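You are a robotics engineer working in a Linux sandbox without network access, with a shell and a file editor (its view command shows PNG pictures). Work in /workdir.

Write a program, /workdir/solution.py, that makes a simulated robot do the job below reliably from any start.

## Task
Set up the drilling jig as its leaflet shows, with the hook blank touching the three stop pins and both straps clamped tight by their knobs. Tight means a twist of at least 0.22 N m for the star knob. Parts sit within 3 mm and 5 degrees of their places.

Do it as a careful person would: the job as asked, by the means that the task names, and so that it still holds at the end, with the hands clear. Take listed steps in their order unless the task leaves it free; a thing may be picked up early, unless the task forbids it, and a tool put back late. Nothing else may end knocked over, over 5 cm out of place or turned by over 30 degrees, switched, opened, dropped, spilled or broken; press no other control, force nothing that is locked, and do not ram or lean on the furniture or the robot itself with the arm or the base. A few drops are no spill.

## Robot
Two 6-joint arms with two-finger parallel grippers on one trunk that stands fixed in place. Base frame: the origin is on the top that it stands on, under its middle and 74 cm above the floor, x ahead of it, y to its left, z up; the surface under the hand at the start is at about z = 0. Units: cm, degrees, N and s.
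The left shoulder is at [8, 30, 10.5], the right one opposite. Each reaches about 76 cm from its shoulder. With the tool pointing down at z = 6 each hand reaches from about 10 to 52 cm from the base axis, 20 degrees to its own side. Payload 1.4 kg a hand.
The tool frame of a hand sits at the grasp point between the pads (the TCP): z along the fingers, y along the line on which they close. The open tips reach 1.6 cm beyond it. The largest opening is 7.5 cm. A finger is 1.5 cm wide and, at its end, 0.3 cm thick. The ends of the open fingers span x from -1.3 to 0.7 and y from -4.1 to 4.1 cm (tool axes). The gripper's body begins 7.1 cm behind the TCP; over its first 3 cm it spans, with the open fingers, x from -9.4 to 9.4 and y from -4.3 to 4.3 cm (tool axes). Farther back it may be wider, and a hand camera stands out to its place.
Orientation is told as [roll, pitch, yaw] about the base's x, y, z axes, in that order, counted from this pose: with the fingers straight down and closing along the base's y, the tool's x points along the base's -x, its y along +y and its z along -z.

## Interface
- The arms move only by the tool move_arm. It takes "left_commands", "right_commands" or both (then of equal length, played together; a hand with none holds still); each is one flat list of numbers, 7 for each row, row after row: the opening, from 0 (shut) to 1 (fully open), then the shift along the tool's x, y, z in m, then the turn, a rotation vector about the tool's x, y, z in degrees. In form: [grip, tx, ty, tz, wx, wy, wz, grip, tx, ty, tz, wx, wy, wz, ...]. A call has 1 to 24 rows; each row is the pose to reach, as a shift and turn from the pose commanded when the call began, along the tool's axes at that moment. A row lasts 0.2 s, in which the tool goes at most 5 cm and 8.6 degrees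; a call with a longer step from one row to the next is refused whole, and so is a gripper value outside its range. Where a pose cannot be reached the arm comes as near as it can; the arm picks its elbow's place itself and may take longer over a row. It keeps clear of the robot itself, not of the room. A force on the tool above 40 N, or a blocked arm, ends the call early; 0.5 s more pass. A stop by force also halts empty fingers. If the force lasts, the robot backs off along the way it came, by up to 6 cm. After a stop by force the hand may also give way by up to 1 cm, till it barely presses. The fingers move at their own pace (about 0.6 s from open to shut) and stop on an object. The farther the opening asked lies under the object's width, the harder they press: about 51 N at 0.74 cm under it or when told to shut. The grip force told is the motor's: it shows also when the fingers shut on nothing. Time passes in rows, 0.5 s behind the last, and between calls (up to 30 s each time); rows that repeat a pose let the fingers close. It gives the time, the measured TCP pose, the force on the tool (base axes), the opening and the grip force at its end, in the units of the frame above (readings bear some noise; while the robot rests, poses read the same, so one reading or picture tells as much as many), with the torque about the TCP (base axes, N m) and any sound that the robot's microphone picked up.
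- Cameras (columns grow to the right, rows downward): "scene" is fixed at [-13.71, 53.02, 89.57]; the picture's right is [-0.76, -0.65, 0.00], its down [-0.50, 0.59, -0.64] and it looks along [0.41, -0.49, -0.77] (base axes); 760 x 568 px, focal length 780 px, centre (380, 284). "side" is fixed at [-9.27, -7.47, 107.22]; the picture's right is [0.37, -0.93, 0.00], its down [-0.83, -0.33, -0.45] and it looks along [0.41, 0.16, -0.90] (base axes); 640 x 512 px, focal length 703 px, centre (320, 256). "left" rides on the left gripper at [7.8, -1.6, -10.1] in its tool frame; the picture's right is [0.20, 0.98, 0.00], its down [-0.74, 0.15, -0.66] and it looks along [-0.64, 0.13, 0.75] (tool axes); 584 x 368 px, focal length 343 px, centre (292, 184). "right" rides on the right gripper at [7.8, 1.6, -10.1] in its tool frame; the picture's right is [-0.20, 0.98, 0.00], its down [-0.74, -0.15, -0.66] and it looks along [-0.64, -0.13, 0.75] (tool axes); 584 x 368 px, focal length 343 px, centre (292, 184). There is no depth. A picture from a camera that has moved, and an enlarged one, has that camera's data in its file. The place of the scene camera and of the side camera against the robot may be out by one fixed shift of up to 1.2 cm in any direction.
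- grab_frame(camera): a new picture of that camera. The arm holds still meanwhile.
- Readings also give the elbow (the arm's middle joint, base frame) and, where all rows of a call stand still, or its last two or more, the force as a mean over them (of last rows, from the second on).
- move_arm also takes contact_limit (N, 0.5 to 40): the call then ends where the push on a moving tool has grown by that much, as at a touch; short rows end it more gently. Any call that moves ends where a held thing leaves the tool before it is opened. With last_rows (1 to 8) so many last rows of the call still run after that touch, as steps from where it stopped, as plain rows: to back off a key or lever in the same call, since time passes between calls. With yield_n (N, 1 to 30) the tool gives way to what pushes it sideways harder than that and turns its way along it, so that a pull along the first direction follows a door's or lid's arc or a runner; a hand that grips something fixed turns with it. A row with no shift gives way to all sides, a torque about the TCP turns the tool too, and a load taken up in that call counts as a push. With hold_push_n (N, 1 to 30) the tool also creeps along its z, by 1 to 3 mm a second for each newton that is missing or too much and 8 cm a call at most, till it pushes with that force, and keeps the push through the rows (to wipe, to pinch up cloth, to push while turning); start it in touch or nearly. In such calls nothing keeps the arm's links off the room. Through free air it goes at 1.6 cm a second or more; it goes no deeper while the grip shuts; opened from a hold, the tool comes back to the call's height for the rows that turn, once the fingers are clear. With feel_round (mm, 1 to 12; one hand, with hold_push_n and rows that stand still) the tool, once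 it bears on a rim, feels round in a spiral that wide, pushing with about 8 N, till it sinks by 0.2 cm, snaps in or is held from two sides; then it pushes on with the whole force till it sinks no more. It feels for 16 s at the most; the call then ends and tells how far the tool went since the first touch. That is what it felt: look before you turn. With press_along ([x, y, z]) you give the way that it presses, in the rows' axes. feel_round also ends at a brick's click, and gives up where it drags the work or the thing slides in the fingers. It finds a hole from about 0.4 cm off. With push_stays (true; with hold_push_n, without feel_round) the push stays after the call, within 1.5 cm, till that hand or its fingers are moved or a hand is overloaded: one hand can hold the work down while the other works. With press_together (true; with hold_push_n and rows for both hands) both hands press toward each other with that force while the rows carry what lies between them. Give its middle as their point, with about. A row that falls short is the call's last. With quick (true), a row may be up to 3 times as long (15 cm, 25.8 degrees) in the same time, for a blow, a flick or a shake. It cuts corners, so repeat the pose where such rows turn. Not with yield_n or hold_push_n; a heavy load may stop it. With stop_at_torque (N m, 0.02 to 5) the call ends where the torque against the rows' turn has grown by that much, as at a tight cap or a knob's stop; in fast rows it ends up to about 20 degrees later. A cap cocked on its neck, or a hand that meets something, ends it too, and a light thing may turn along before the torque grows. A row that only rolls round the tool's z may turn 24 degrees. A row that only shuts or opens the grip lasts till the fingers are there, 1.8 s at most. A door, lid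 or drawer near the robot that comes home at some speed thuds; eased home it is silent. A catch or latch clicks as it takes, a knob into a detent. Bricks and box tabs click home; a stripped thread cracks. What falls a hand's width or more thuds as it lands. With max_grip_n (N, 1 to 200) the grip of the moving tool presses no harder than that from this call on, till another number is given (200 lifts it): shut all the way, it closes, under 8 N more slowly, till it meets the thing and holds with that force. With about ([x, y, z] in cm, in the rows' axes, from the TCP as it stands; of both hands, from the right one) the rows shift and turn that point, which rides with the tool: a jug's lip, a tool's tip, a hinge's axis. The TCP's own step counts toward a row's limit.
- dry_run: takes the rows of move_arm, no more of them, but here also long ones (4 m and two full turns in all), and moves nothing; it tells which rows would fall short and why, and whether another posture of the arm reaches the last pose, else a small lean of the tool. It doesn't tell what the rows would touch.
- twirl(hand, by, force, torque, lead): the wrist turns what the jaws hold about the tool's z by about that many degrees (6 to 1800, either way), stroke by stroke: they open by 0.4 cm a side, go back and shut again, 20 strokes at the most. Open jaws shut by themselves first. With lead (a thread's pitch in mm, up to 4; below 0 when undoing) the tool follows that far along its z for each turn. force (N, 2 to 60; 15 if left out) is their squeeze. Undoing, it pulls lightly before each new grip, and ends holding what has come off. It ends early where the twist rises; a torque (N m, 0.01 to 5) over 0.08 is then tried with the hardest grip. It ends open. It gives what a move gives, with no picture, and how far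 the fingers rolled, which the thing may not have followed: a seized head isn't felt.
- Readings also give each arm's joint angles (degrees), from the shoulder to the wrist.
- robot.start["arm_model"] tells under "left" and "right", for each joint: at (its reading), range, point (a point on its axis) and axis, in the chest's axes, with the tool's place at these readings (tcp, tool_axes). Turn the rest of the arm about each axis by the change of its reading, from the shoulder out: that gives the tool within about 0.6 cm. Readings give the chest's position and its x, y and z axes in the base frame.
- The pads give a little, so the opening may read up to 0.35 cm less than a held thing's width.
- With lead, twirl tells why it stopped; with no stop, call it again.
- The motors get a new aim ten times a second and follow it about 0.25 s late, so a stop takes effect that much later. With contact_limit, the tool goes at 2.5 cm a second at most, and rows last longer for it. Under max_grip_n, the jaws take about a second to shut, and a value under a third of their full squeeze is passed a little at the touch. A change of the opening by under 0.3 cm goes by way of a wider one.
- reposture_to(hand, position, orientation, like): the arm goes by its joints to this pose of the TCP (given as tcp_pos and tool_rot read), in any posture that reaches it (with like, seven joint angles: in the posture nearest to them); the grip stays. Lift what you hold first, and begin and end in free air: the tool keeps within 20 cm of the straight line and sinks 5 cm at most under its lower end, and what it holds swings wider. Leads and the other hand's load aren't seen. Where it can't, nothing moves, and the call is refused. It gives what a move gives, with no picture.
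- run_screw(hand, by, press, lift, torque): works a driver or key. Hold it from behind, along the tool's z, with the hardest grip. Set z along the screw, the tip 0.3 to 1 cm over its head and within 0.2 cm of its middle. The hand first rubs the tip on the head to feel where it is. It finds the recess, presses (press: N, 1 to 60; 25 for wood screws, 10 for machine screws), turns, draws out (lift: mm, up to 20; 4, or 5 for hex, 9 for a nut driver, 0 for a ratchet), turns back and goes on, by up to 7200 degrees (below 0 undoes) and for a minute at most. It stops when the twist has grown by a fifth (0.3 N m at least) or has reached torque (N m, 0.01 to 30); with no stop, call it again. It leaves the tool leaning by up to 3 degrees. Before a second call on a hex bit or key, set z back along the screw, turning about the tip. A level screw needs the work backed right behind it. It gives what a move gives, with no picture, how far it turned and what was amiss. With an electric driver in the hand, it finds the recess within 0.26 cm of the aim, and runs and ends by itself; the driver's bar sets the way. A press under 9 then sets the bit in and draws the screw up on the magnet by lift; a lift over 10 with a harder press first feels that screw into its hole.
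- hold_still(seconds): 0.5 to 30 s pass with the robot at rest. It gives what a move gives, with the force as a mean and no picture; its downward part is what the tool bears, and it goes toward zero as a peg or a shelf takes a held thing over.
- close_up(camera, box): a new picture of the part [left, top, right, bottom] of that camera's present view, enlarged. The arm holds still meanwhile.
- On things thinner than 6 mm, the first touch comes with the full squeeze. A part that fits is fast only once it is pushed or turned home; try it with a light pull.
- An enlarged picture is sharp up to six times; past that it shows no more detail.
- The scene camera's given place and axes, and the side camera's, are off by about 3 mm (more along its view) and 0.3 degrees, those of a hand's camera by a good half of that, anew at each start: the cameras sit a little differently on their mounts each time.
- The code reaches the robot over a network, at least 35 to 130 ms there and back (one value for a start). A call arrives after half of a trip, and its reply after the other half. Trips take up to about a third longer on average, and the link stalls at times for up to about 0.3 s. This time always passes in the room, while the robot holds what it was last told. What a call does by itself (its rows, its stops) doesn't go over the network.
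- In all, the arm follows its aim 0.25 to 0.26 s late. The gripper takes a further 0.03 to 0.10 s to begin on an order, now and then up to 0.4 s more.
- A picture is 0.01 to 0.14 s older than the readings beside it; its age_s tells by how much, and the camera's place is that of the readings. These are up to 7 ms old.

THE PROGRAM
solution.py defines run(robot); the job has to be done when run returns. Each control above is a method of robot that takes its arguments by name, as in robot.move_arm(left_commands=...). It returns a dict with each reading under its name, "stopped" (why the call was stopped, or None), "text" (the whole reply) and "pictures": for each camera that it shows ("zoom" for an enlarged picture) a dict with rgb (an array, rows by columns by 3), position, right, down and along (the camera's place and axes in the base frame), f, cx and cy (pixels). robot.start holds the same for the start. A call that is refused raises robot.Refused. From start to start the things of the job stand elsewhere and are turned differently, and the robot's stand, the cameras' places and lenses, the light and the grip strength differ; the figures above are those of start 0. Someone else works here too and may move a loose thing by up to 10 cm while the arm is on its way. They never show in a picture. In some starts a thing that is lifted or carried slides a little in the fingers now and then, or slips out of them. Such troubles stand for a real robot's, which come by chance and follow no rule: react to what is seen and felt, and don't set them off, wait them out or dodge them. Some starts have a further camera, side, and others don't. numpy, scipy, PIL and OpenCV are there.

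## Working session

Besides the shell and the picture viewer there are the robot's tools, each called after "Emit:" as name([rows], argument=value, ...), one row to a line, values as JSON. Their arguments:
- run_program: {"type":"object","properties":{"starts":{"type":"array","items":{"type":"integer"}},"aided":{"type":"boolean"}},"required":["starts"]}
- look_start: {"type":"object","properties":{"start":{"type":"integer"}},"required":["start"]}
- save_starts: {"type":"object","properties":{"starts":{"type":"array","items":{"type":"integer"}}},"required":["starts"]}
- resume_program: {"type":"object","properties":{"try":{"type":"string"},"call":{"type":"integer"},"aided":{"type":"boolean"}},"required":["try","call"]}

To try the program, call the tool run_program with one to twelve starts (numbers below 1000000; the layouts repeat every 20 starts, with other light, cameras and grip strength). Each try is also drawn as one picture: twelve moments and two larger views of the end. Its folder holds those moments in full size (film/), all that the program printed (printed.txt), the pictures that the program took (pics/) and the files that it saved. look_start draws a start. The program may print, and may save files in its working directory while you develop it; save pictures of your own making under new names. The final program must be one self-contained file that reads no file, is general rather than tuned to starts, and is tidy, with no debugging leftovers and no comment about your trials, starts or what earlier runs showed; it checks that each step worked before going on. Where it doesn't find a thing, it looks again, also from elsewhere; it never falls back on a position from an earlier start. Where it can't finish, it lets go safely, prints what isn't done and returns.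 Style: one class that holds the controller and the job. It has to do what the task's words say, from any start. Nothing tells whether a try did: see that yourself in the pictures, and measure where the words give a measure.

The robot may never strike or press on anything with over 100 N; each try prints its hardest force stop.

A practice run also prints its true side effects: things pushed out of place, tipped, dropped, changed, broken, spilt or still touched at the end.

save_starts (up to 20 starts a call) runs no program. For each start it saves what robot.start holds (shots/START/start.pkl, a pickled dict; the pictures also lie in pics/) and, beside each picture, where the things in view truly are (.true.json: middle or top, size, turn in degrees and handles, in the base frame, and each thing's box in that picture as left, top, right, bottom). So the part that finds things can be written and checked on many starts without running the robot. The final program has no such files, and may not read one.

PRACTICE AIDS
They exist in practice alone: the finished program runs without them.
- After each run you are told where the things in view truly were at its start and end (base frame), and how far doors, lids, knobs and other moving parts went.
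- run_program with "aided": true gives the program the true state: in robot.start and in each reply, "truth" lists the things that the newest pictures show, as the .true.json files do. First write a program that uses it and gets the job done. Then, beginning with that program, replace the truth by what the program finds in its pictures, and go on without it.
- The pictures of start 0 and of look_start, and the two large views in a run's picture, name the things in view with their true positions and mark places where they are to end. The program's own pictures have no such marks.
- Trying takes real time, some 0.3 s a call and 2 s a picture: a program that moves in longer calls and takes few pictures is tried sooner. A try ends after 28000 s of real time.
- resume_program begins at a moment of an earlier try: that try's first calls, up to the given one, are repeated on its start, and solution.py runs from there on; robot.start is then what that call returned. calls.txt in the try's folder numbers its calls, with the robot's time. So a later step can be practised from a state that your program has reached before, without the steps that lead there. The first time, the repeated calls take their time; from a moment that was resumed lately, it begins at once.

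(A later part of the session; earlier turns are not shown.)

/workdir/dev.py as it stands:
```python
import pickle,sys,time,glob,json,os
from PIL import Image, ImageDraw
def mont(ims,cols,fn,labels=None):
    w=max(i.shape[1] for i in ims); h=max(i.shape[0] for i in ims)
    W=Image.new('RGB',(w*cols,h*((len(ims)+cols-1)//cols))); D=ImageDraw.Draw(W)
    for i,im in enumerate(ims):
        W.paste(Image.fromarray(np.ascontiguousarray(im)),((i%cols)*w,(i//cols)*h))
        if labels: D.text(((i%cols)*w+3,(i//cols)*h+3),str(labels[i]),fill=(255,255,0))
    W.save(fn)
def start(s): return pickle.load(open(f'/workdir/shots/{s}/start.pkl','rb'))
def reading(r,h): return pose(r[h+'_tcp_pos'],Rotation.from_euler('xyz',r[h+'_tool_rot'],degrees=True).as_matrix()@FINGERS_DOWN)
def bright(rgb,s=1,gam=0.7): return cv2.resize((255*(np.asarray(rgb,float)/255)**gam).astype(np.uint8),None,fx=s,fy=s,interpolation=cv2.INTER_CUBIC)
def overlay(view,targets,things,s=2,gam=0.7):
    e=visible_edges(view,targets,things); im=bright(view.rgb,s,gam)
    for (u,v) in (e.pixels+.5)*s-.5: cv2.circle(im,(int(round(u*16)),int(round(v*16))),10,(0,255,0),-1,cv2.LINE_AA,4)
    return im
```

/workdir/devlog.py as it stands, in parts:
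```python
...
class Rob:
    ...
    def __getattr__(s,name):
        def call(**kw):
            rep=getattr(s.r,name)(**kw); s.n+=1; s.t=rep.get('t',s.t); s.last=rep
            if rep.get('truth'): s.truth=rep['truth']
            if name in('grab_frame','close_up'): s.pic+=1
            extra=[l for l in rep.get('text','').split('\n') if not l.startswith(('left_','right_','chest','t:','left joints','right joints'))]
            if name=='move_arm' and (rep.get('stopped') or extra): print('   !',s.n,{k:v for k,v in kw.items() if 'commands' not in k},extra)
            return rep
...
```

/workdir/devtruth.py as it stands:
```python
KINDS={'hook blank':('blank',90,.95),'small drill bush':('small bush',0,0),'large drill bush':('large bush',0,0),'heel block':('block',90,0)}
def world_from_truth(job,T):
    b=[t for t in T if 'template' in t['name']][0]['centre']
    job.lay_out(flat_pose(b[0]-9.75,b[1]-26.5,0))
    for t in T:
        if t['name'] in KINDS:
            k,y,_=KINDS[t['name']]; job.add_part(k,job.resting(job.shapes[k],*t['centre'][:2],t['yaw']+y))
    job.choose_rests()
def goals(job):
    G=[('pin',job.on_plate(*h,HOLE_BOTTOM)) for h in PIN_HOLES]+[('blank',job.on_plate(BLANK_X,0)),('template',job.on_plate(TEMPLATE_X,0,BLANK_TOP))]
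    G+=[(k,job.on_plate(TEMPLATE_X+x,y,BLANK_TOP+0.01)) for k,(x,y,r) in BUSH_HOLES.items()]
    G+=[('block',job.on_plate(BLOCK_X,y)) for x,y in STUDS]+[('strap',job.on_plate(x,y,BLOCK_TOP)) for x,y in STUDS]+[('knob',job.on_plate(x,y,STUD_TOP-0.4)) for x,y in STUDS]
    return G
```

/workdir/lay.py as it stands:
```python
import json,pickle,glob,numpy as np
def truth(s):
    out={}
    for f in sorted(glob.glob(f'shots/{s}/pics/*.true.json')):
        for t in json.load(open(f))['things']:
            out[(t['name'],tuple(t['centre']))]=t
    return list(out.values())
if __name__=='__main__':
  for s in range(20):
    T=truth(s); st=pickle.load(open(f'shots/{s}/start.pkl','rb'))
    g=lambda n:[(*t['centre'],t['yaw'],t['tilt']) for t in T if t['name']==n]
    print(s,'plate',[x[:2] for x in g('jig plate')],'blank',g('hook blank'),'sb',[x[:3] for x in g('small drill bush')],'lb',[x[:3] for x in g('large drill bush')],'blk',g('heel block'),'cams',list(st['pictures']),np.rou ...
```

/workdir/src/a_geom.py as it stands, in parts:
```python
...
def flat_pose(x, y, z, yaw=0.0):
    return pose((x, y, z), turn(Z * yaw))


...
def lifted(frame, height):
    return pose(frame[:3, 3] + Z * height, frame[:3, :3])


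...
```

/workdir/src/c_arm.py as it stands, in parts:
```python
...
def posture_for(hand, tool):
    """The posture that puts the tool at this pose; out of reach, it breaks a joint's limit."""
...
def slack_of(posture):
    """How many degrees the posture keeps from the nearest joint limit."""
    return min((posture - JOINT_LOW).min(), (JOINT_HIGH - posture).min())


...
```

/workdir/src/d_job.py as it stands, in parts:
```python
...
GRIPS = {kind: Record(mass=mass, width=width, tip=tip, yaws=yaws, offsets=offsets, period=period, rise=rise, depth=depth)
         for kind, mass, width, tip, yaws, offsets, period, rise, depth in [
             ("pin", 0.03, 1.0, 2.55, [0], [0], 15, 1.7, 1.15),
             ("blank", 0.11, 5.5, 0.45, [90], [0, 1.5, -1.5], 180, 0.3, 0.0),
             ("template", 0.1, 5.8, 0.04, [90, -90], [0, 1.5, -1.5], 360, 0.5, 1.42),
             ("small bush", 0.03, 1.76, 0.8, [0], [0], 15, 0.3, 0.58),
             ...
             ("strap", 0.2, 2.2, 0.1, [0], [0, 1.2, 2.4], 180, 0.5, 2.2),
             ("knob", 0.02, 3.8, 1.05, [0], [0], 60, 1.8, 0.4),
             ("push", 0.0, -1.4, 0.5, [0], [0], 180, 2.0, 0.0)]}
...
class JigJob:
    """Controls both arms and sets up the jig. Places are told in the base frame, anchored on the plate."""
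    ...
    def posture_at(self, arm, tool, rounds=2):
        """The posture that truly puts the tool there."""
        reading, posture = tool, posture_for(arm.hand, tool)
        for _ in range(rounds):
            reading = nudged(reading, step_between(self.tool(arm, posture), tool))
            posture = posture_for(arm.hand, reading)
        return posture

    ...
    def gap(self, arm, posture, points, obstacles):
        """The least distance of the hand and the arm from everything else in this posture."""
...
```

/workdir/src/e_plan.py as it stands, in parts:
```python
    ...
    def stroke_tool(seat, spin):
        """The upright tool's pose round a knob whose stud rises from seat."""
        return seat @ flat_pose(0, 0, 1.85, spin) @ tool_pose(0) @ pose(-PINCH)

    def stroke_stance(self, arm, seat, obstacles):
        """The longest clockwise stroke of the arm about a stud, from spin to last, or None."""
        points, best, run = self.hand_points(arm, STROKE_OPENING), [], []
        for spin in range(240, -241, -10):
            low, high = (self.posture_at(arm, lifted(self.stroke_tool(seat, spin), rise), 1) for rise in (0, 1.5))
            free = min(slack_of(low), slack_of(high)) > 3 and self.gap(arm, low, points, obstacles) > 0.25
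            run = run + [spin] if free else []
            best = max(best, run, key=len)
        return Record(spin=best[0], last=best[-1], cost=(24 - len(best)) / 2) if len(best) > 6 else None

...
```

```bash
cd /workdir && sed -i "s#f'shots/#f'/workdir/shots/#g" lay.py && python3 mock.py 0 1 | cut -c1-200 | grep -v curve
```

```text
   ! 1 {} ['']
   ! 2 {} ['']
   ! 3 {} ['']
   ! 4 {} ['']
   ! 5 {'max_grip_n': 200} ['']
   ! 6 {} ['']
   ! 7 {} ['']
7|6|17s brought blank left 0 w 5.4 [-0.07 0.00 2.01]
   ! 8 {} ['']
   ! 9 {} ['']
   ! 10 {} ['']
   ! 11 {} ['']
11|7|22s RESULT blank 0 [0.23 0.07 -0.06 -0.09 -0.08 -0.14] 0.90 ([34.5, 30.5, 2.2], -87.0, 0, [1.2, 3.1])
   ! 12 {} ['']
   ! 13 {} ['']
   ! 14 {} ['']
   ! 15 {'max_grip_n': 200} ['']
   ! 16 {} ['']
   ! 17 {} ['']
   ! 18 {} ['']
18|11|37s brought template left 0 w 5.7 [-0.08 0.00 1.47]
   ! 19 {} ['']
   ! 20 {} ['']
   ! 21 {} ['']
   ! 22 {} ['']
22|12|42s RESULT template 0 [-0.09 -0.09 -0.12 0.09 0.06 -0.01] 0.90 ([44.5, 30.5, 2.5], -90.0, 0, [2.2, 2.8])
   ! 23 {} ['']
   ! 24 {} ['']
   ! 25 {} ['']
   ! 26 {} ['']
   ! 27 {'max_grip_n': 200} ['']
   ! 28 {} ['']
   ! 29 {} ['']
29|16|62s brought block right 0 w 4.98 [-0.10 0.00 2.29]
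   ! 30 {} ['']
   ! 31 {} ['']
   ! 32 {} ['']
   ! 33 {} ['']
33|17|68s RESULT block 1 [-0.07 0.01 -0.12 0.13 -0.10 -0.05] 0.90 ([46.7, -20.4, 2.5], -56.0, 0, [1.2, 3.7])
   ! 34 {} ['']
   ! 35 {} ['']
   ! 36 {'max_grip_n': 200} ['']
   ! 37 {} ['']
   ! 38 {} ['']
38|21|81s brought strap right 0 w 2.1 [-0.12 0.00 1.62]
   ! 39 {} ['']
   ! 40 {} ['']
   ! 41 {} ['']
   ! 42 {} ['']
   ! 43 {} ['']
   ! 44 {} ['']
44|22|89s RESULT strap 1 [0.02 0.05 -0.01 0.11 -0.20 -0.14] 0.90 ([31.8, -19.5, 2.7], 0.0, 0, [2.2, 3.2])
   ! 45 {} ['']
   ! 46 {} ['']
   ! 47 {} ['']
   ! 48 {'max_grip_n': 200} ['']
   ! 49 {} ['']
   ! 50 {} ['']
   ! 51 {} ['']
51|26|107s brought knob right 0 w 3.6999999999999997 [-0.34 0.00 2.47]
   ! 52 {} ['']
   ! 53 {} ['']
53|26|110s strokes 160 90
   ! 54 {'quick': True, 'stop_at_torque': 0.3, 'max_grip_n': 20} ['']
54|27|112s turn 0 None w 3.6999999999999997 F [0 0 0] T [0 0 0] at [-0.10 -0.02 -0.28 -0.15 -0.13 0.08] lag [-0.33 0.61 -0.60 0.32 0.41 0.12]
   ! 55 {} ['']
   ! 56 {'quick': True} ['']
56|28|114s   back [-0.02 -0.17 0.03 -0.16 0.05 -0.02] [34.83 -2.99 6.85] 90 ([37.5, -31.5, 3.3], -90.0, 0, [2.0, 4.5])
   ! 57 {'quick': True, 'stop_at_torque': 0.3, 'max_grip_n': 20} ['']
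57|29|117s turn 1 None w 3.6999999999999997 F [0 0 0] T [0 0 0] at [-0.06 -0.07 -0.24 -0.12 0.03 0.07] lag [-0.18 0.54 -0.38 0.10 0.28 0.26]
   ! 58 {} ['']
   ! 59 {'quick': True} ['']
   ! 60 {'quick': True, 'stop_at_torque': 0.3, 'max_grip_n': 20} ['']
   ! 61 {} ['']
   ! 62 {'quick': True} ['']
   ! 63 {'quick': True, 'stop_at_torque': 0.3, 'max_grip_n': 20} ['']
   ! 64 {} ['']
   ! 65 {'quick': True} ['']
   ! 66 {'quick': True, 'stop_at_torque': 0.3, 'max_grip_n': 20} ['']
   ! 67 {} ['']
   ! 68 {'quick': True} ['']
68|33|133s   back [-0.15 0.16 -0.08 0.07 -0.02 0.14] [34.83 -2.99 6.85] 171 ([37.5, -31.5, 3.3], -90.0, 0, [2.0, 4.5])
   ! 69 {'quick': True, 'stop_at_torque': 0.3, 'max_grip_n': 20} ['']
   ! 70 {} ['']
   ! 71 {'quick': True} ['']
   ! 72 {'quick': True, 'stop_at_torque': 0.3, 'max_grip_n': 20} ['']
   ! 73 {} ['']
   ! 74 {'quick': True} ['']
   ! 75 {'quick': True, 'stop_at_torque': 0.3, 'max_grip_n': 20} ['']
   ! 76 {} ['']
   ! 77 {'quick': True} ['']
   ! 78 {'quick': True, 'stop_at_torque': 0.3, 'max_grip_n': 20} ['']
   ! 79 {} ['']
   ! 80 {'quick': True} ['']
80|37|152s   back [-0.04 0.13 -0.05 0.14 -0.11 0.06] [34.83 -2.99 6.85] -110 ([37.5, -31.5, 3.3], -90.0, 0, [2.0, 4.5])
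   ! 81 {'quick': True, 'stop_at_torque': 0.3, 'max_grip_n': 20} ['']
   ! 82 {} ['']
   ! 83 {'quick': True} ['']
   ! 84 {'quick': True, 'stop_at_torque': 0.3, 'max_grip_n': 20} ['']
   ! 85 {} ['']
   ! 86 {'quick': True} ['']
   ! 87 {'quick': True, 'stop_at_torque': 0.3, 'max_grip_n': 20} ['']
   ! 88 {} ['']
   ! 89 {'quick': True} ['']
   ! 90 {'quick': True, 'stop_at_torque': 0.3, 'max_grip_n': 20} ['']
   ! 91 {} ['']
   ! 92 {'quick': True} ['']
92|41|171s   back [0.02 -0.05 0.06 -0.05 0.05 -0.07] [34.83 -2.99 6.85] -30 ([37.5, -31.5, 3.3], -90.0, 0, [2.0, 4.5])
   ! 93 {'quick': True, 'stop_at_torque': 0.3, 'max_grip_n': 20} ['']
   ! 94 {} ['']
   ! 95 {'quick': True} ['']
   ! 96 {'quick': True, 'stop_at_torque': 0.3, 'max_grip_n': 20} ['']
   ! 97 {} ['']
   ! 98 {'quick': True} ['']
   ! 99 {'quick': True, 'stop_at_torque': 0.3, 'max_grip_n': 20} ['']
   ! 100 {} ['']
   ! 101 {'quick': True} ['']
   ! 102 {'quick': True, 'stop_at_torque': 0.3, 'max_grip_n': 20} ['']
   ! 103 {} ['']
   ! 104 {'quick': True} ['']
104|45|190s   back [0.06 0.09 0.11 -0.07 0.06 0.07] [34.83 -2.99 6.85] 49 ([37.5, -31.5, 3.3], -90.0, 0, [2.0, 4.5])
   ! 105 {'quick': True, 'stop_at_torque': 0.3, 'max_grip_n': 20} ['']
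   ! 106 {} ['']
   ! 107 {'quick': True} ['']
   ! 108 {'quick': True, 'stop_at_torque': 0.3, 'max_grip_n': 20} ['']
   ! 109 {} ['']
   ! 110 {'quick': True} ['']
   ! 111 {'quick': True, 'stop_at_torque': 0.3, 'max_grip_n': 20} ['']
   ! 112 {} ['']
   ! 113 {'quick': True} ['']
   ! 114 {'quick': True, 'stop_at_torque': 0.3, 'max_grip_n': 20} ['']
   ! 115 {} ['']
   ! 116 {'quick': True} ['']
116|49|208s   back [-0.04 -0.16 -0.08 0.01 -0.00 -0.07] [34.83 -2.99 6.85] 129 ([37.5, -31.5, 3.3], -90.0, 0, [2.0, 4.5])
   ! 117 {'quick': True, 'stop_at_torque': 0.3, 'max_grip_n': 20} ['']
   ! 118 {} ['']
   ! 119 {'quick': True} ['']
   ! 120 {'max_grip_n': 200} ['']
   ! 121 {'quick': True} ['']
   ! 122 {} ['']
   ! 123 {} ['']
   ! 124 {} ['']
   ! 125 {} ['']
   ! 126 {} ['']
   ! 127 {} ['']
   ! 128 {} ['']
   ! 129 {} ['']
   ! 130 {} ['']
   ! 131 {} ['']
   ! 132 {} ['']
   ! 133 {} ['']
   ! 134 {} ['']
   ! 135 {} ['']
   ! 136 {} ['']
   ! 137 {} ['']
   ! 138 {} ['']
   ! 139 {} ['']
   ! 140 {} ['']
   ! 141 {} ['']
   ! 142 {} ['']
   ! 143 {} ['']
   ! 144 {} ['']
144|56|232s RESULT knob 1 [-0.07 -0.17 -0.25 -0.10 0.16 -100.54] 0.90 ([37.5, -31.5, 3.3], -90.0, 0, [2.0, 4.5])
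cpu 4.108334556
   ! 1 {} ['']
   ! 2 {} ['']
   ! 3 {} ['']
   ! 4 {'max_grip_n': 200} ['']
   ! 5 {} ['']
   ! 6 {} ['']
   ! 7 {} ['']
7|6|20s brought blank left 0 w 5.4 [-0.14 0.00 1.94]
   ! 8 {} ['']
   ! 9 {} ['']
   ! 10 {} ['']
   ! 11 {} ['']
11|7|25s RESULT blank 0 [0.14 0.05 -0.12 -0.01 -0.01 -0.04] 0.90 ([34.5, 40.5, 2.2], -87.0, 0, [1.2, 3.1])
   ! 12 {} ['']
   ! 13 {} ['']
   ! 14 {} ['']
   ! 15 {'max_grip_n': 200} ['']
   ! 16 {} ['']
   ! 17 {} ['']
   ! 18 {} ['']
18|11|40s brought template left 0 w 5.7 [-0.10 0.00 1.37]
   ! 19 {} ['']
   ! 20 {} ['']
   ! 21 {} ['']
   ! 22 {} ['']
22|12|45s RESULT template 0 [0.08 0.02 -0.38 0.29 0.26 0.06] 0.90 ([44.5, 40.5, 2.5], -90.0, 0, [2.2, 2.8])
   ! 23 {} ['']
   ! 24 {} ['']
   ! 25 {} ['']
   ! 26 {} ['']
   ! 27 {'max_grip_n': 200} ['']
   ! 28 {} ['']
   ! 29 {} ['']
   ! 30 {} ['']
   ! 31 {} ['']
   ! 32 {} ['']
   ! 33 {} ['']
   ! 34 {} ['']
   ! 35 {} ['']
   ! 36 {} ['']
   ! 37 {} ['']
   ! 38 {} ['']
   ! 39 {} ['']
   ! 40 {'max_grip_n': 200} ['']
   ! 41 {} ['']
   ! 42 {} ['']
   ! 43 {} ['']
43|21|97s brought block left 0 w 4.98 [-0.15 0.00 2.30]
   ! 44 {} ['']
   ! 45 {} ['']
   ! 46 {} ['']
   ! 47 {} ['']
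47|22|103s RESULT block 1 [0.07 -0.02 -0.13 -0.00 -0.00 -0.03] 0.90 ([17.3, -4.5, 1.9], 40.0, 9, [0.0, 3.8])
   ! 48 {} ['']
   ! 49 {} ['']
   ! 50 {'max_grip_n': 200} ['']
   ! 51 {} ['']
   ! 52 {} ['']
   ! 53 {} ['']
53|26|117s brought strap left 7 w 2.1 [-0.07 0.00 1.67]
   ! 54 {} ['']
   ! 55 {} ['']
   ! 56 {} ['']
   ! 57 {} ['']
   ! 58 {} ['']
   ! 59 {} ['']
59|27|125s RESULT strap 1 [0.14 0.10 -0.27 -0.06 -0.14 -0.01] 0.90 ([31.8, -9.5, 2.7], 0.0, 0, [2.2, 3.2])
   ! 60 {} ['']
   ! 61 {} ['']
   ! 62 {} ['']
   ! 63 {'max_grip_n': 200} ['']
   ! 64 {} ['']
   ! 65 {} ['']
   ! 66 {} ['']
   ! 67 {} ['']
   ! 68 {} ['']
   ! 69 {} ['']
   ! 70 {} ['']
   ! 71 {} ['']
   ! 72 {} ['']
   ! 73 {} ['']
   ! 74 {} ['']
   ! 75 {'max_grip_n': 200} ['']
   ! 76 {} ['']
   ! 77 {} ['']
   ! 78 {} ['']
78|36|173s brought knob left 0 w 3.6999999999999997 [-0.11 0.00 2.56]
   ! 79 {} ['']
   ! 80 {} ['']
80|36|175s strokes 100 -140
   ! 81 {'quick': True, 'stop_at_torque': 0.3, 'max_grip_n': 20} ['']
   ! 82 {'quick': True, 'stop_at_torque': 0.3, 'max_grip_n': 20} ['']
82|37|182s turn 0 None w 3.6999999999999997 F [0 0 0] T [0 0 0] at [0.02 0.09 -0.30 -0.09 -0.10 0.07] lag [-0.05 -0.01 0.14 -0.10 0.04 0.06]
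   ! 83 {} ['']
   ! 84 {'quick': True} ['']
84|38|186s   back [-0.04 -0.07 -0.06 -0.04 -0.08 -0.11] [34.82 20.87 6.90] -140 ([37.5, -21.5, 3.3], -90.0, 0, [2.0, 4.5])
   ! 85 {'quick': True, 'stop_at_torque': 0.3, 'max_grip_n': 20} ['']
   ! 86 {'quick': True, 'stop_at_torque': 0.3, 'max_grip_n': 20} ['']
86|39|193s turn 1 None w 3.6999999999999997 F [0 0 0] T [0 0 0] at [-0.13 -0.01 -0.15 -0.07 -0.08 0.04] lag [0.27 0.20 0.25 -0.45 0.03 0.36]
   ! 87 {} ['']
   ! 88 {'quick': True} ['']
   ! 89 {'quick': True, 'stop_at_torque': 0.3, 'max_grip_n': 20} ['']
   ! 90 {'quick': True, 'stop_at_torque': 0.3, 'max_grip_n': 20} ['']
   ! 91 {} ['']
   ! 92 {'quick': True} ['']
   ! 93 {'quick': True, 'stop_at_torque': 0.3, 'max_grip_n': 20} ['']
   ! 94 {'quick': True, 'stop_at_torque': 0.3, 'max_grip_n': 20} ['']
   ! 95 {} ['']
   ! 96 {'quick': True} ['']
   ! 97 {'quick': True, 'stop_at_torque': 0.3, 'max_grip_n': 20} ['']
   ! 98 {'quick': True, 'stop_at_torque': 0.3, 'max_grip_n': 20} ['']
   ! 99 {} ['']
   ! 100 {'quick': True} ['']
100|43|230s   back [-0.13 -0.09 -0.05 -0.01 0.09 -0.13] [34.82 20.87 6.90] -20 ([37.5, -21.5, 3.3], -90.0, 0, [2.0, 4.5])
   ! 101 {'quick': True, 'stop_at_torque': 0.3, 'max_grip_n': 20} ['']
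   ! 102 {'quick': True, 'stop_at_torque': 0.3, 'max_grip_n': 20} ['']
   ! 103 {} ['']
   ! 104 {'quick': True} ['']
   ! 105 {'quick': True, 'stop_at_torque': 0.3, 'max_grip_n': 20} ['']
   ! 106 {'quick': True, 'stop_at_torque': 0.3, 'max_grip_n': 20} ['']
   ! 107 {} ['']
   ! 108 {'quick': True} ['']
   ! 109 {'quick': True, 'stop_at_torque': 0.3, 'max_grip_n': 20} ['']
   ! 110 {'quick': True, 'stop_at_torque': 0.3, 'max_grip_n': 20} ['']
   ! 111 {} ['']
   ! 112 {'quick': True} ['']
   ! 113 {'quick': True, 'stop_at_torque': 0.3, 'max_grip_n': 20} ['']
   ! 114 {'quick': True, 'stop_at_torque': 0.3, 'max_grip_n': 20} ['']
   ! 115 {} ['']
   ! 116 {'quick': True} ['']
116|47|274s   back [-0.10 0.02 0.02 -0.02 0.05 0.11] [34.82 20.87 6.90] 101 ([37.5, -21.5, 3.3], -90.0, 0, [2.0, 4.5])
   ! 117 {'quick': True, 'stop_at_torque': 0.3, 'max_grip_n': 20} ['']
   ! 118 {'quick': True, 'stop_at_torque': 0.3, 'max_grip_n': 20} ['']
   ! 119 {} ['']
   ! 120 {'quick': True} ['']
   ! 121 {'quick': True, 'stop_at_torque': 0.3, 'max_grip_n': 20} ['']
   ! 122 {'quick': True, 'stop_at_torque': 0.3, 'max_grip_n': 20} ['']
   ! 123 {} ['']
   ! 124 {'quick': True} ['']
   ! 125 {'quick': True, 'stop_at_torque': 0.3, 'max_grip_n': 20} ['']
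   ! 126 {'quick': True, 'stop_at_torque': 0.3, 'max_grip_n': 20} ['']
   ! 127 {} ['']
   ! 128 {'quick': True} ['']
   ! 129 {'quick': True, 'stop_at_torque': 0.3, 'max_grip_n': 20} ['']
   ! 130 {'quick': True, 'stop_at_torque': 0.3, 'max_grip_n': 20} ['']
   ! 131 {} ['']
   ! 132 {'quick': True} ['']
132|51|318s   back [-0.12 0.03 0.01 -0.03 -0.05 -0.03] [34.82 20.87 6.90] -140 ([37.5, -21.5, 3.3], -90.0, 0, [2.0, 4.5])
   ! 133 {'quick': True, 'stop_at_torque': 0.3, 'max_grip_n': 20} ['']
   ! 134 {'quick': True, 'stop_at_torque': 0.3, 'max_grip_n': 20} ['']
   ! 135 {} ['']
   ! 136 {'quick': True} ['']
   ! 137 {'quick': True, 'stop_at_torque': 0.3, 'max_grip_n': 20} ['']
   ! 138 {'quick': True, 'stop_at_torque': 0.3, 'max_grip_n': 20} ['']
   ! 139 {} ['']
   ! 140 {'quick': True} ['']
   ! 141 {'quick': True, 'stop_at_torque': 0.3, 'max_grip_n': 20} ['']
   ! 142 {'quick': True, 'stop_at_torque': 0.3, 'max_grip_n': 20} ['']
   ! 143 {} ['']
   ! 144 {'quick': True} ['']
   ! 145 {'quick': True, 'stop_at_torque': 0.3, 'max_grip_n': 20} ['']
   ! 146 {'quick': True, 'stop_at_torque': 0.3, 'max_grip_n': 20} ['']
   ! 147 {} ['']
   ! 148 {'quick': True} ['']
148|55|362s   back [0.00 -0.03 -0.05 0.01 0.19 0.08] [34.82 20.87 6.90] -20 ([37.5, -21.5, 3.3], -90.0, 0, [2.0, 4.5])
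   ! 149 {'quick': True, 'stop_at_torque': 0.3, 'max_grip_n': 20} ['']
   ! 150 {'quick': True, 'stop_at_torque': 0.3, 'max_grip_n': 20} ['']
   ! 151 {} ['']
   ! 152 {'quick': True} ['']
   ! 153 {'quick': True, 'stop_at_torque': 0.3, 'max_grip_n': 20} ['']
   ! 154 {'quick': True, 'stop_at_torque': 0.3, 'max_grip_n': 20} ['']
   ! 155 {} ['']
   ! 156 {'quick': True} ['']
   ! 157 {'quick': True, 'stop_at_torque': 0.3, 'max_grip_n': 20} ['']
   ! 158 {'quick': True, 'stop_at_torque': 0.3, 'max_grip_n': 20} ['']
   ! 159 {} ['']
   ! 160 {'quick': True} ['']
   ! 161 {'quick': True, 'stop_at_torque': 0.3, 'max_grip_n': 20} ['']
   ! 162 {'quick': True, 'stop_at_torque': 0.3, 'max_grip_n': 20} ['']
   ! 163 {} ['']
   ! 164 {'quick': True} ['']
164|59|406s   back [0.16 -0.03 -0.08 -0.01 0.12 0.00] [34.82 20.87 6.90] 100 ([37.5, -21.5, 3.3], -90.0, 0, [2.0, 4.5])
   ! 165 {'quick': True, 'stop_at_torque': 0.3, 'max_grip_n': 20} ['']
   ! 166 {'quick': True, 'stop_at_torque': 0.3, 'max_grip_n': 20} ['']
   ! 167 {} ['']
   ! 168 {'quick': True} ['']
   ! 169 {'max_grip_n': 200} ['']
   ! 170 {} ['']
   ! 171 {} ['']
   ! 172 {} ['']
   ! 173 {} ['']
   ! 174 {} ['']
   ! 175 {} ['']
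   ! 176 {} ['']
   ! 177 {} ['']
   ! 178 {} ['']
   ! 179 {} ['']
   ! 180 {} ['']
   ! 181 {} ['']
   ! 182 {} ['']
   ! 183 {} ['']
   ! 184 {} ['']
   ! 185 {} ['']
   ! 186 {} ['']
   ! 187 {} ['']
   ! 188 {} ['']
   ! 189 {} ['']
   ! 190 {} ['']
   ! 191 {} ['']
191|66|434s RESULT knob 1 [-0.08 0.05 -0.20 -0.06 0.05 119.96] 0.90 ([37.5, -21.5, 3.3], -90.0, 0, [2.0, 4.5])
cpu 10.746087593999999
```

```bash
cd /workdir && sed -i "s/if not l.startswith(('left_'/if l and not l.startswith(('left_'/" devlog.py && python3 - <<'E'
import glob
exec(''.join(open(f).read() for f in sorted(glob.glob('src/*.py'))+['dev.py']))
np.set_printoptions(precision=1,suppress=True,linewidth=200)
m=start(0)['arm_model']['left']; print([j['range'] for j in (m['joints'] if 'joints' in m else m) if isinstance(j,dict)] or m)
for d in (30,33,36,38,40,41.5):
  for dz in (0,1.5):
    seat=flat_pose(6+d,30,7.1+dz)
    P=np.array([posture_for('left',JigJob.stroke_tool(seat,s)) for s in range(120,-121,-30)])
    print(d,dz,'pitch',P[:,3],'elbow',P[:,2].min().round(),'roll',P[[0,-1],5])
E
```

```text
{'at': [0.42, 25.33, 0.0, 75.92, 79.78, 89.54, 0.48], 'range': [[-148.0, 173.0], [-88.0, 118.0], [0.0, 0.0], [2.0, 175.0], [-88.0, 88.0], [2.0, 178.0], [-118.0, 118.0]], 'point': [[6.0, 30.0, -4.09], [8.0, 29.98, 0.0], [8.0, 29.98, 0.0], [19.3, 29.9, 23.86], [44.5, 29.72, 24.97], [48.31, 29.69, 17.5], [44.3, 29.69, 14.04]], 'axis': [[0.0, 0.0, -1.0], [0.0073, 1.0, 0.0], [0.0, 0.0, 0.0], [0.0073, 1.0, 0.0], [0.0073, 1.0, 0.0], [0.9998, -0.0073, -0.0181], [0.0182, 0.0078, 0.9998]], 'slides': [False, False, False, False, False, False, False], 'tcp': [39.66, 29.59, 1.02], 'tool_axes': [[-0.9998, -0.0011, 0.0182], [-0.0013, 1.0, -0.0078], [-0.0182, -0.0078, -0.9998]]}
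30 0 pitch [69.4 69.8 70.6 71.3 71.6 71.3 70.6 69.8 69.4] elbow 93.0 roll [-112.4  112.4]
30 1.5 pitch [72.8 73.2 73.9 74.7 75.  74.7 73.9 73.2 72.8] elbow 89.0 roll [-112.4  112.4]
33 0 pitch [70.1 71.  72.3 73.5 73.9 73.5 72.3 71.  70.1] elbow 84.0 roll [-113.1  113.1]
33 1.5 pitch [73.4 74.4 75.7 76.9 77.3 76.9 75.7 74.4 73.4] elbow 80.0 roll [-113.1  113.1]
36 0 pitch [71.5 73.  75.  76.6 77.3 76.6 75.  73.  71.5] elbow 73.0 roll [-113.7  113.7]
36 1.5 pitch [74.8 76.4 78.4 80.1 80.8 80.1 78.4 76.4 74.8] elbow 69.0 roll [-113.7  113.7]
38 0 pitch [72.9 74.9 77.3 79.4 80.2 79.4 77.3 74.9 72.9] elbow 65.0 roll [-114.1  114.1]
38 1.5 pitch [76.2 78.3 80.8 83.  83.9 83.  80.8 78.3 76.2] elbow 61.0 roll [-114.1  114.1]
40 0 pitch [74.6 77.2 80.2 83.  84.1 83.  80.2 77.2 74.6] elbow 55.0 roll [-114.4  114.4]
40 1.5 pitch [78.1 80.7 83.9 86.9 88.2 86.9 83.9 80.7 78.1] elbow 50.0 roll [-114.4  114.4]
41.5 0 pitch [76.3 79.3 83.  86.5 88.1 86.5 83.  79.3 76.3] elbow 46.0 roll [-114.6  114.6]
41.5 1.5 pitch [79.8 82.9 87.  91.  92.9 91.  87.  82.9 79.8] elbow 39.0 roll [-114.6  114.6]
```

```bash
cd /workdir && python3 - <<'E'
def sub(fn,pairs):
    s=open(fn).read()
    for a,b in pairs:
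        assert s.count(a)==1,(fn,a,s.count(a))
        s=s.replace(a,b)
    open(fn,'w').write(s)
sub('src/d_job.py',[('("knob", 0.02, 3.8, 1.05,','("knob", 0.02, 3.8, 0.25,')])
sub('src/e_plan.py',[('flat_pose(0, 0, 1.85, spin)','flat_pose(0, 0, GRIPS["knob"].tip + 0.66, spin)'),
('''            low, high = (self.posture_at(arm, lifted(self.stroke_tool(seat, spin), rise), 1) for rise in (0, 1.5))
            free = min(slack_of(low), slack_of(high)) > 3 and self.gap(arm, low, points, obstacles) > 0.25
''','''            posture = self.posture_at(arm, self.stroke_tool(seat, spin), 1)
            free = abs(posture[5]) < 112 and slack_of(posture) > -1 and self.gap(arm, posture, points, obstacles) > 0.25
''')])
E
./mk.sh devlog.py devtruth.py exp4.py && python3 mock.py 0 18 2 | cut -c1-150 | grep -E "strokes|RESULT knob|Error|Trouble|cpu"
```

```text
53|26|109s strokes 160 -70
164|56|360s RESULT knob 1 [-0.15 -0.25 -0.35 -0.38 0.19 -19.58] 0.90 ([37.5, -31.5, 3.3], -90.0, 0, [2.0, 4.5])
cpu 5.633156802999999
52|26|113s strokes 140 -80
163|56|355s RESULT knob 1 [0.05 0.13 -0.18 0.11 -0.11 -158.22] 0.90 ([37.5, -41.5, 3.3], -90.0, 0, [2.0, 4.5])
cpu 5.249252831
64|31|136s strokes 70 -160
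175|61|386s RESULT knob 1 [0.22 -0.28 0.02 -0.34 -0.26 -18.04] 0.90 ([37.5, -26.5, 3.3], -90.0, 0, [2.0, 4.5])
cpu 6.823826235999999
```

Emit:
run_program(starts=[0,1,18,6], aided=true)

```text
start 0: the program ran to its end; ended at 54 s after 36 calls; force stops 0; side effects: jig blank is still touched; jig template is still touched; picture: runs/009_start0/film.png
truly, at the start (base frame, cm): stop pin middle [26.0, 22.5, 3.5], turned -90.0 degrees; stop pin middle [26.0, 28.0, 3.5], turned -90.0 degrees; stop pin middle [26.0, 33.5, 3.5], turned -90.0 degrees; hook blank middle [34.5, 30.5, 2.2], turned -87.0 degrees; drilling template middle [44.5, 30.5, 2.5], turned -90.0 degrees; small drill bush middle [43.7, -13.4, 2.2], turned -9.0 degrees; large drill bush middle [17.8, 5.2, 1.0], turned -83.0 degrees; heel block middle [46.7, -20.4, 2.5], turned -56.0 degrees; clamp strap middle [31.8, -19.5, 2.7], turned 0.0 degrees; heel block middle [49.7, -30.7, 2.5], turned -140.0 degrees; clamp strap middle [38.6, -19.5, 2.7], turned 0.0 degrees; star knob middle [28.5, -31.5, 3.3], turned -90.0 degrees; star knob middle [37.5, -31.5, 3.3], turned -90.0 degrees; jig plate middle [34.7, 4.0, 4.4], turned -90.0 degrees; drilling jig project board middle [47.0, 4.0, 1.4], turned -90.0 degrees; drilling jig leaflet middle [63.2, 4.0, 14.5], turned -90.0 degrees
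truly, at the end (base frame, cm): stop pin middle [26.0, 22.5, 3.5], turned -90.0 degrees; stop pin middle [26.0, 28.0, 3.5], turned -90.0 degrees; stop pin middle [26.0, 33.5, 3.5], turned -90.0 degrees; hook blank middle [29.9, 4.3, 3.8], turned -90.0 degrees; drilling template middle [28.1, 3.9, 5.2], turned -90.0 degrees; small drill bush middle [43.7, -13.4, 2.2], turned -9.0 degrees; large drill bush middle [17.8, 5.2, 1.0], turned -83.0 degrees; heel block middle [46.7, -20.4, 2.5], turned -56.0 degrees; clamp strap middle [31.8, -19.5, 2.7], turned 0.0 degrees; heel block middle [49.7, -30.7, 2.5], turned -140.0 degrees; clamp strap middle [38.6, -19.5, 2.7], turned 0.0 degrees; star knob middle [28.5, -31.5, 3.3], turned -90.0 degrees; star knob middle [37.5, -31.5, 3.3], turned -90.0 degrees; jig plate middle [34.8, 4.0, 4.4], turned -90.0 degrees; drilling jig project board middle [47.0, 4.0, 1.4], turned -90.0 degrees; drilling jig leaflet middle [63.2, 4.0, 14.5], turned -90.0 degrees
15|8|24s brought blank left 0 w 5.44 [-0.11 0.02 2.05]
20|9|30s RESULT blank 0 [0.09 -0.21 -0.00 -0.74 0.25 -0.08] 0.85 ([29.9, 4.3, 3.8], -90.0, 0, [2.8, 4.7])
32|13|49s brought template left 0 w 5.72 [-0.18 0.01 1.45]
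Traceback (most recent call last):
  File "solution.py", line 1325, in run
    if k in('blank','template'): j.put_down(arm,leg.end)
                                 ~~~~~~~~~~^^^^^^^^^^^^^
  File "solution.py", line 1191, in put_down
    raise Trouble(f"something is in the way of the {arm.held.kind}")
<run_path>.Trouble: something is in the way of the template

start 1: the program ran to its end; ended at 379 s after 208 calls; force stops 0; side effects: jig knob0 is still touched; picture: runs/009_start1/film.png
truly, at the start (base frame, cm): stop pin middle [26.0, 32.5, 3.5], turned -90.0 degrees; stop pin middle [26.0, 38.0, 3.5], turned -90.0 degrees; stop pin middle [26.0, 43.5, 3.5], turned -90.0 degrees; hook blank middle [34.5, 40.5, 2.2], turned -87.0 degrees; drilling template middle [44.5, 40.5, 2.5], turned -90.0 degrees; small drill bush middle [21.9, 6.6, 2.2], turned 155.0 degrees; large drill bush middle [41.7, -26.8, 2.2], turned -176.0 degrees; heel block middle [50.1, -18.4, 2.5], turned -58.0 degrees; clamp strap middle [31.8, -9.5, 2.7], turned 0.0 degrees; heel block middle [17.3, -4.5, 1.9], turned 40.0 degrees; clamp strap middle [38.6, -9.5, 2.7], turned 0.0 degrees; star knob middle [28.5, -21.5, 3.3], turned -90.0 degrees; star knob middle [37.5, -21.5, 3.3], turned -90.0 degrees; jig plate middle [34.8, 14.0, 4.4], turned -90.0 degrees; drilling jig project board middle [47.0, 14.0, 1.4], turned -90.0 degrees; drilling jig leaflet middle [63.2, 14.0, 14.5], turned -90.0 degrees
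truly, at the end (base frame, cm): stop pin middle [26.0, 32.5, 3.5], turned -90.0 degrees; stop pin middle [26.0, 38.0, 3.5], turned -90.0 degrees; stop pin middle [26.0, 43.5, 3.5], turned -90.0 degrees; hook blank middle [29.9, 14.3, 3.7], turned 90.0 degrees; drilling template middle [28.3, 14.1, 5.0], turned -90.0 degrees; small drill bush middle [21.9, 6.6, 2.2], turned 155.0 degrees; large drill bush middle [41.7, -26.8, 2.2], turned -176.0 degrees; heel block middle [40.5, 20.9, 4.1], turned 90.0 degrees; clamp strap middle [34.8, 20.8, 5.8], turned 90.0 degrees; heel block middle [17.3, -4.5, 1.9], turned 40.0 degrees; clamp strap middle [38.6, -9.5, 2.7], turned 0.0 degrees; star knob middle [34.9, 20.8, 7.6], turned 48.0 degrees; star knob middle [37.5, -21.5, 3.3], turned -90.0 degrees; jig plate middle [34.7, 14.0, 4.4], turned -90.0 degrees; drilling jig project board middle [47.0, 14.0, 1.4], turned -90.0 degrees; drilling jig leaflet middle [63.2, 14.0, 14.5], turned -90.0 degrees
0, 0, [6.3, 8.8])
193|52|365s curve 27 rolled 21.4 T [ 0.15 -0.47  0.69] lag [-0.56 -0.94 0.92 0.75 0.64 5.70] w 3.58 
194|52|366s curve 30 rolled 23.9 T [ 0.05 -0.63  0.7 ] lag [-0.60 -0.90 0.87 0.87 0.67 5.95] w 3.58 
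195|52|367s curve 33 rolled 26.7 T [ 0.16 -0.18  0.85] lag [-0.70 -0.83 0.85 0.96 0.87 6.07] w 3.58 
197|53|368s curve 36 rolled 28.9 T [ 0.09 -0.56  0.88] lag [-0.79 -0.94 0.99 0.82 1.02 6.34] w 3.58 ([34.9, 20.8, 7.6], 68.0, 0, [6.3, 8.8])
198|53|370s curve 39 rolled 32.4 T [0.15 0.03 0.87] lag [-0.80 -0.83 0.90 1.02 1.17 6.45] w 3.58 
199|53|371s curve 42 rolled 34.6 T [-0.18 -0.03  0.95] lag [-0.79 -0.95 1.02 1.03 1.13 7.11] w 3.58 
200|53|372s curve 45 rolled 37.5 T [-0.1  -0.17  0.98] lag [-0.79 -0.84 0.91 1.14 1.21 7.14] w 3.58 
202|54|374s curve 48 rolled 39.9 T [0.   0.41 1.12] lag [-0.81 -0.90 0.99 1.09 1.29 7.27] w 3.58 ([34.9, 20.8, 7.6], 57.0, 0, [6.3, 8.8])
203|54|375s curve 51 rolled 42.5 T [-0.23 -0.61  1.12] lag [-0.91 -0.94 1.01 1.22 1.42 8.21] w 3.57 
204|54|376s curve 54 rolled 45.9 T [0.11 0.32 1.19] lag [-0.94 -0.74 0.84 1.35 1.63 7.68] w 3.57 
205|54|377s curve 57 rolled 47.9 T [-0.09 -0.43  1.26] lag [-1.07 -0.86 0.98 1.25 1.80 8.52] w 3.57 
207|55|378s curve 60 rolled 50.0 T [-0.13  0.24  1.37] lag [-0.97 -0.95 1.08 1.24 1.73 8.88] w 3.57 ([34.9, 20.8, 7.6], 48.0, 0, [6.3, 8.8])
Traceback (most recent call last):
  File "solution.py", line 1328, in run
    if k=='knob': knob_test(j,leg,th,g,True)
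                  ~~~~~~~~~^^^^^^^^^^^^^^^^^
  File "solution.py", line 1316, in knob_test
    arm.held=th; th.hold=inverse(j.tool(arm))@th.frame; j.let_go(arm)
                                                        ~~~~~~~~^^^^^
  File "solution.py", line 1165, in let_go
    self.send(arm, [arm.posture])
    ~~~~~~~~~^^^^^^^^^^^^^^^^^^^^
  File "solution.py", line 1252, in send
    before=(arm.aim,arm.posture); st=super().send(arm,aims,opening,**o)
                                     ~~~~~~~~~~~~^^^^^^^^^^^^^^^^^^^^^^
  File "solution.py", line 732, in send
    reply = self.robot.move_arm(**{arm.hand + "_commands": [float(value) for value in rows]}, **options)
  File "solution.py", line 1234, in call
    rep=getattr(s.r,name)(**kw); s.n+=1; s.t=rep.get('t',s.t); s.last=rep
Refused: row 1 steps farther than a row can; nothing moved

start 18: the program ran to its end; ended at 309 s after 171 calls; force stops 0; side effects: none; picture: runs/009_start18/film.png
truly, at the start (base frame, cm): stop pin middle [26.0, 12.5, 3.5], turned -90.0 degrees; stop pin middle [26.0, 18.0, 3.5], turned -90.0 degrees; stop pin middle [26.0, 23.5, 3.5], turned -90.0 degrees; hook blank middle [31.5, 27.7, 2.2], turned -94.0 degrees; drilling template middle [44.5, 20.5, 2.5], turned -90.0 degrees; small drill bush middle [27.4, -46.3, 2.2], turned 40.0 degrees; large drill bush middle [18.6, -5.2, 1.0], turned 60.0 degrees; heel block middle [16.7, -24.0, 1.3], turned -24.0 degrees; clamp strap middle [31.8, -29.5, 2.7], turned 0.0 degrees; heel block middle [47.9, -40.3, 2.5], turned 117.0 degrees; clamp strap middle [38.6, -29.5, 2.7], turned 0.0 degrees; star knob middle [28.5, -41.5, 3.3], turned -90.0 degrees; star knob middle [37.5, -41.5, 3.3], turned -90.0 degrees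; jig plate middle [34.7, -6.0, 4.4], turned -90.0 degrees; drilling jig project board middle [47.0, -6.0, 1.4], turned -90.0 degrees; drilling jig leaflet middle [63.2, -6.0, 14.5], turned -90.0 degrees
truly, at the end (base frame, cm): stop pin middle [26.0, 12.5, 3.5], turned -90.0 degrees; stop pin middle [26.0, 18.0, 3.5], turned -90.0 degrees; stop pin middle [26.0, 23.5, 3.5], turned -90.0 degrees; hook blank middle [29.6, -5.9, 3.7], turned -90.0 degrees; drilling template middle [28.2, -6.1, 5.0], turned -90.0 degrees; small drill bush middle [27.4, -46.3, 2.2], turned 40.0 degrees; large drill bush middle [18.6, -5.2, 1.0], turned 60.0 degrees; heel block middle [16.7, -24.0, 1.3], turned -24.0 degrees; clamp strap middle [34.9, -12.9, 5.8], turned 90.0 degrees; heel block middle [40.5, -12.8, 4.1], turned 90.0 degrees; clamp strap middle [38.6, -29.5, 2.7], turned 0.0 degrees; star knob middle [34.9, -12.8, 7.6], turned -16.0 degrees; star knob middle [37.5, -41.5, 3.3], turned -90.0 degrees; jig plate middle [34.8, -6.0, 4.4], turned -90.0 degrees; drilling jig project board middle [47.0, -6.0, 1.4], turned -90.0 degrees; drilling jig leaflet middle [63.2, -6.0, 14.5], turned -90.0 degrees
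anded pose is now the measured one w 3.68 F [-0.9 -0.1  0.2] T [-0.15 -0.15 -0.09] at [-0.20 -0.18 -0.03 -0.13 0.63 109.30] lag [0.00 0.00 0.00 0.00 0.00 0.00]
144|41|283s curve 3 rolled 0.6 T [-0.26  0.09  0.23] lag [-0.62 -0.72 0.56 -0.49 0.52 2.14] w 3.64 
145|41|284s curve 6 rolled 2.6 T [-0.11 -0.14  0.39] lag [-0.71 -0.73 0.58 -0.47 0.48 3.05] w 3.64 
146|41|285s curve 9 rolled 5.3 T [-0.51  0.16  0.49] lag [-0.67 -0.65 0.50 -0.30 0.37 3.40] w 3.64 
148|42|286s curve 12 rolled 7.6 T [-0.17 -0.09  0.52] lag [-0.72 -0.71 0.58 -0.38 0.41 3.75] w 3.64 ([34.9, -12.8, 7.6], 19.0, 0, [6.3, 8.8])
149|42|287s curve 15 rolled 10.6 T [-0.33 -0.18  0.61] lag [-0.87 -0.86 0.80 -0.60 0.50 4.03] w 3.64 
150|42|288s curve 18 rolled 12.9 T [-0.17 -0.18  0.59] lag [-0.94 -1.01 1.01 -0.73 0.53 4.55] w 3.64 
151|42|289s curve 21 rolled 16.3 T [-0.46 -0.01  0.59] lag [-0.90 -0.68 0.59 -0.27 0.51 4.24] w 3.64 
153|43|290s curve 24 rolled 18.4 T [-0.11 -0.08  0.63] lag [-0.93 -0.95 0.92 -0.48 0.49 4.77] w 3.64 ([34.9, -12.8, 7.6], 9.0, 0, [6.3, 8.8])
154|43|292s curve 27 rolled 21.6 T [-0.19 -0.09  0.74] lag [-0.91 -0.93 0.93 -0.53 0.42 4.97] w 3.64 
155|43|293s curve 30 rolled 24.3 T [-0.45  0.21  0.79] lag [-0.93 -0.77 0.74 -0.27 0.48 5.19] w 3.64 
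156|43|294s curve 33 rolled 26.7 T [-0.01 -0.2   0.72] lag [-1.04 -0.89 0.91 -0.36 0.63 5.62] w 3.64 
158|44|295s curve 36 rolled 28.9 T [ 0.05 -0.15  0.86] lag [-1.05 -0.93 0.97 -0.33 0.60 6.07] w 3.61 ([34.9, -12.8, 7.6], -1.0, 0, [6.3, 8.8])
159|44|296s curve 39 rolled 32.3 T [-0.23 -0.05  0.86] lag [-1.05 -0.66 0.65 0.08 0.58 6.17] w 3.59 
160|44|298s curve 42 rolled 35.5 T [-0.17 -0.12  0.81] lag [-1.12 -0.59 0.56 0.43 0.65 5.83] w 3.61 
161|44|299s curve 45 rolled 38.1 T [-0.01 -0.14  0.82] lag [-1.05 -0.77 0.79 0.28 0.50 6.22] w 3.59 
163|45|300s curve 48 rolled 40.4 T [-0.31  0.    0.94] lag [-0.99 -0.49 0.50 0.62 0.48 6.54] w 3.56 ([34.9, -12.8, 7.6], -6.0, 0, [6.3, 8.8])
164|45|302s curve 51 rolled 43.7 T [-0.22 -0.18  1.01] lag [-0.96 -0.53 0.57 0.70 0.45 6.97] w 3.56 
165|45|303s curve 54 rolled 46.3 T [-0.43  0.14  1.08] lag [-0.96 -0.57 0.63 0.73 0.45 7.23] w 3.56 
166|45|304s curve 57 rolled 48.9 T [-0.02 -0.24  1.1 ] lag [-0.94 -0.61 0.66 0.72 0.52 7.56] w 3.56 
168|46|305s curve 60 rolled 50.8 T [-0.34  0.15  1.35] lag [-0.96 -0.79 0.94 0.66 0.52 8.19] w 3.56 ([34.9, -12.8, 7.6], -15.0, 0, [6.3, 8.8])
171|47|309s RESULT knob 5 [-0.35 0.09 -0.73 0.66 0.78 -22.34] 0.33 ([34.9, -12.8, 7.6], -16.0, 0, [6.3, 8.8])

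start 6: the program ran to its end; ended at 78 s after 49 calls; force stops 0; side effects: jig block1 is still touched; picture: runs/009_start6/film.png
truly, at the start (base frame, cm): stop pin middle [21.0, 17.5, 3.5], turned -90.0 degrees; stop pin middle [21.0, 23.0, 3.5], turned -90.0 degrees; stop pin middle [21.0, 28.5, 3.5], turned -90.0 degrees; hook blank middle [28.8, 33.6, 2.2], turned -68.0 degrees; drilling template middle [39.5, 25.5, 2.5], turned -90.0 degrees; small drill bush middle [45.9, -14.4, 2.2], turned 110.0 degrees; large drill bush middle [31.9, -46.4, 1.0], turned 104.0 degrees; heel block middle [43.0, -21.0, 2.5], turned -94.0 degrees; clamp strap middle [26.8, -24.5, 2.7], turned 0.0 degrees; heel block middle [46.7, -34.6, 2.5], turned 146.0 degrees; clamp strap middle [33.6, -24.5, 2.7], turned 0.0 degrees; star knob middle [23.5, -36.5, 3.3], turned -90.0 degrees; star knob middle [32.5, -36.5, 3.3], turned -90.0 degrees; drilling jig project board middle [42.0, -1.0, 1.4], turned -90.0 degrees; jig plate middle [29.7, -1.0, 4.4], turned -90.0 degrees; drilling jig leaflet middle [58.2, -1.0, 14.5], turned -90.0 degrees
truly, at the end (base frame, cm): stop pin middle [21.0, 17.5, 3.5], turned -90.0 degrees; stop pin middle [21.0, 23.0, 3.5], turned -90.0 degrees; stop pin middle [21.0, 28.5, 3.5], turned -90.0 degrees; hook blank middle [24.9, -0.9, 3.8], turned -90.0 degrees; drilling template middle [23.2, -1.1, 5.0], turned -90.0 degrees; small drill bush middle [45.9, -14.4, 2.2], turned 110.0 degrees; large drill bush middle [31.9, -46.4, 1.0], turned 104.0 degrees; heel block middle [43.0, -21.0, 2.5], turned -94.0 degrees; clamp strap middle [26.8, -24.5, 2.7], turned 0.0 degrees; heel block middle [51.7, -36.2, 2.5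], turned 146.0 degrees; clamp strap middle [33.6, -24.5, 2.7], turned 0.0 degrees; star knob middle [23.5, -36.5, 3.3], turned -90.0 degrees; star knob middle [32.5, -36.5, 3.3], turned -90.0 degrees; drilling jig project board middle [42.0, -1.0, 1.4], turned -90.0 degrees; drilling jig leaflet middle [58.2, -1.0, 14.5], turned -90.0 degrees; jig plate middle [29.8, -1.0, 4.4], turned -90.0 degrees
16|8|23s    held 0.88 d [-0.09 -0.04 0.33 -0.01 -0.00 -0.35] w 5.43 ([25.2, -0.7, 4.6], -90.0, 0, [3.6, 5.6]) [25.20 -0.91 3.76]
16|8|23s brought blank left 0 w 5.43 [-0.20 -0.03 2.36]
23|9|31s RESULT blank 0 [0.01 0.07 0.18 -0.30 5.01 -0.42] 0.84 ([24.9, -0.9, 3.8], -90.0, 0, [2.8, 4.7])
34|13|49s brought template left 0 w 5.7 [-0.13 0.00 1.74]
39|14|55s RESULT template 0 [-0.03 -0.06 0.07 0.04 0.27 -0.03] 0.92 ([23.2, -1.1, 5.0], -90.0, 0, [4.7, 5.3])
45|16|71s    look r UNSURE 0.28/410 c2 d [0.00 0.00 0.00 0.00 0.00 0.00] block 0.00/330 [0.00 0.00 0.00 0.00 0.00 0.00] 0.4s
Traceback (most recent call last):
  File "solution.py", line 1324, in run
    j.say('==',k); leg=j.bring(th,g); arm=leg.arm; j.say('brought',k,arm.hand,leg.grasp.lean,'w',arm.width,f2(th.hold[:3,3]),loud=True); j.pecks=0
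                       ~~~~~~~^^^^^^
  File "solution.py", line 1175, in bring
    self.pick(leg, thing)
    ~~~~~~~~~^^^^^^^^^^^^
  File "solution.py", line 1114, in pick
    raise Trouble(f"the fingers did not close on the {thing.kind}")
<run_path>.Trouble: the fingers did not close on the block
```

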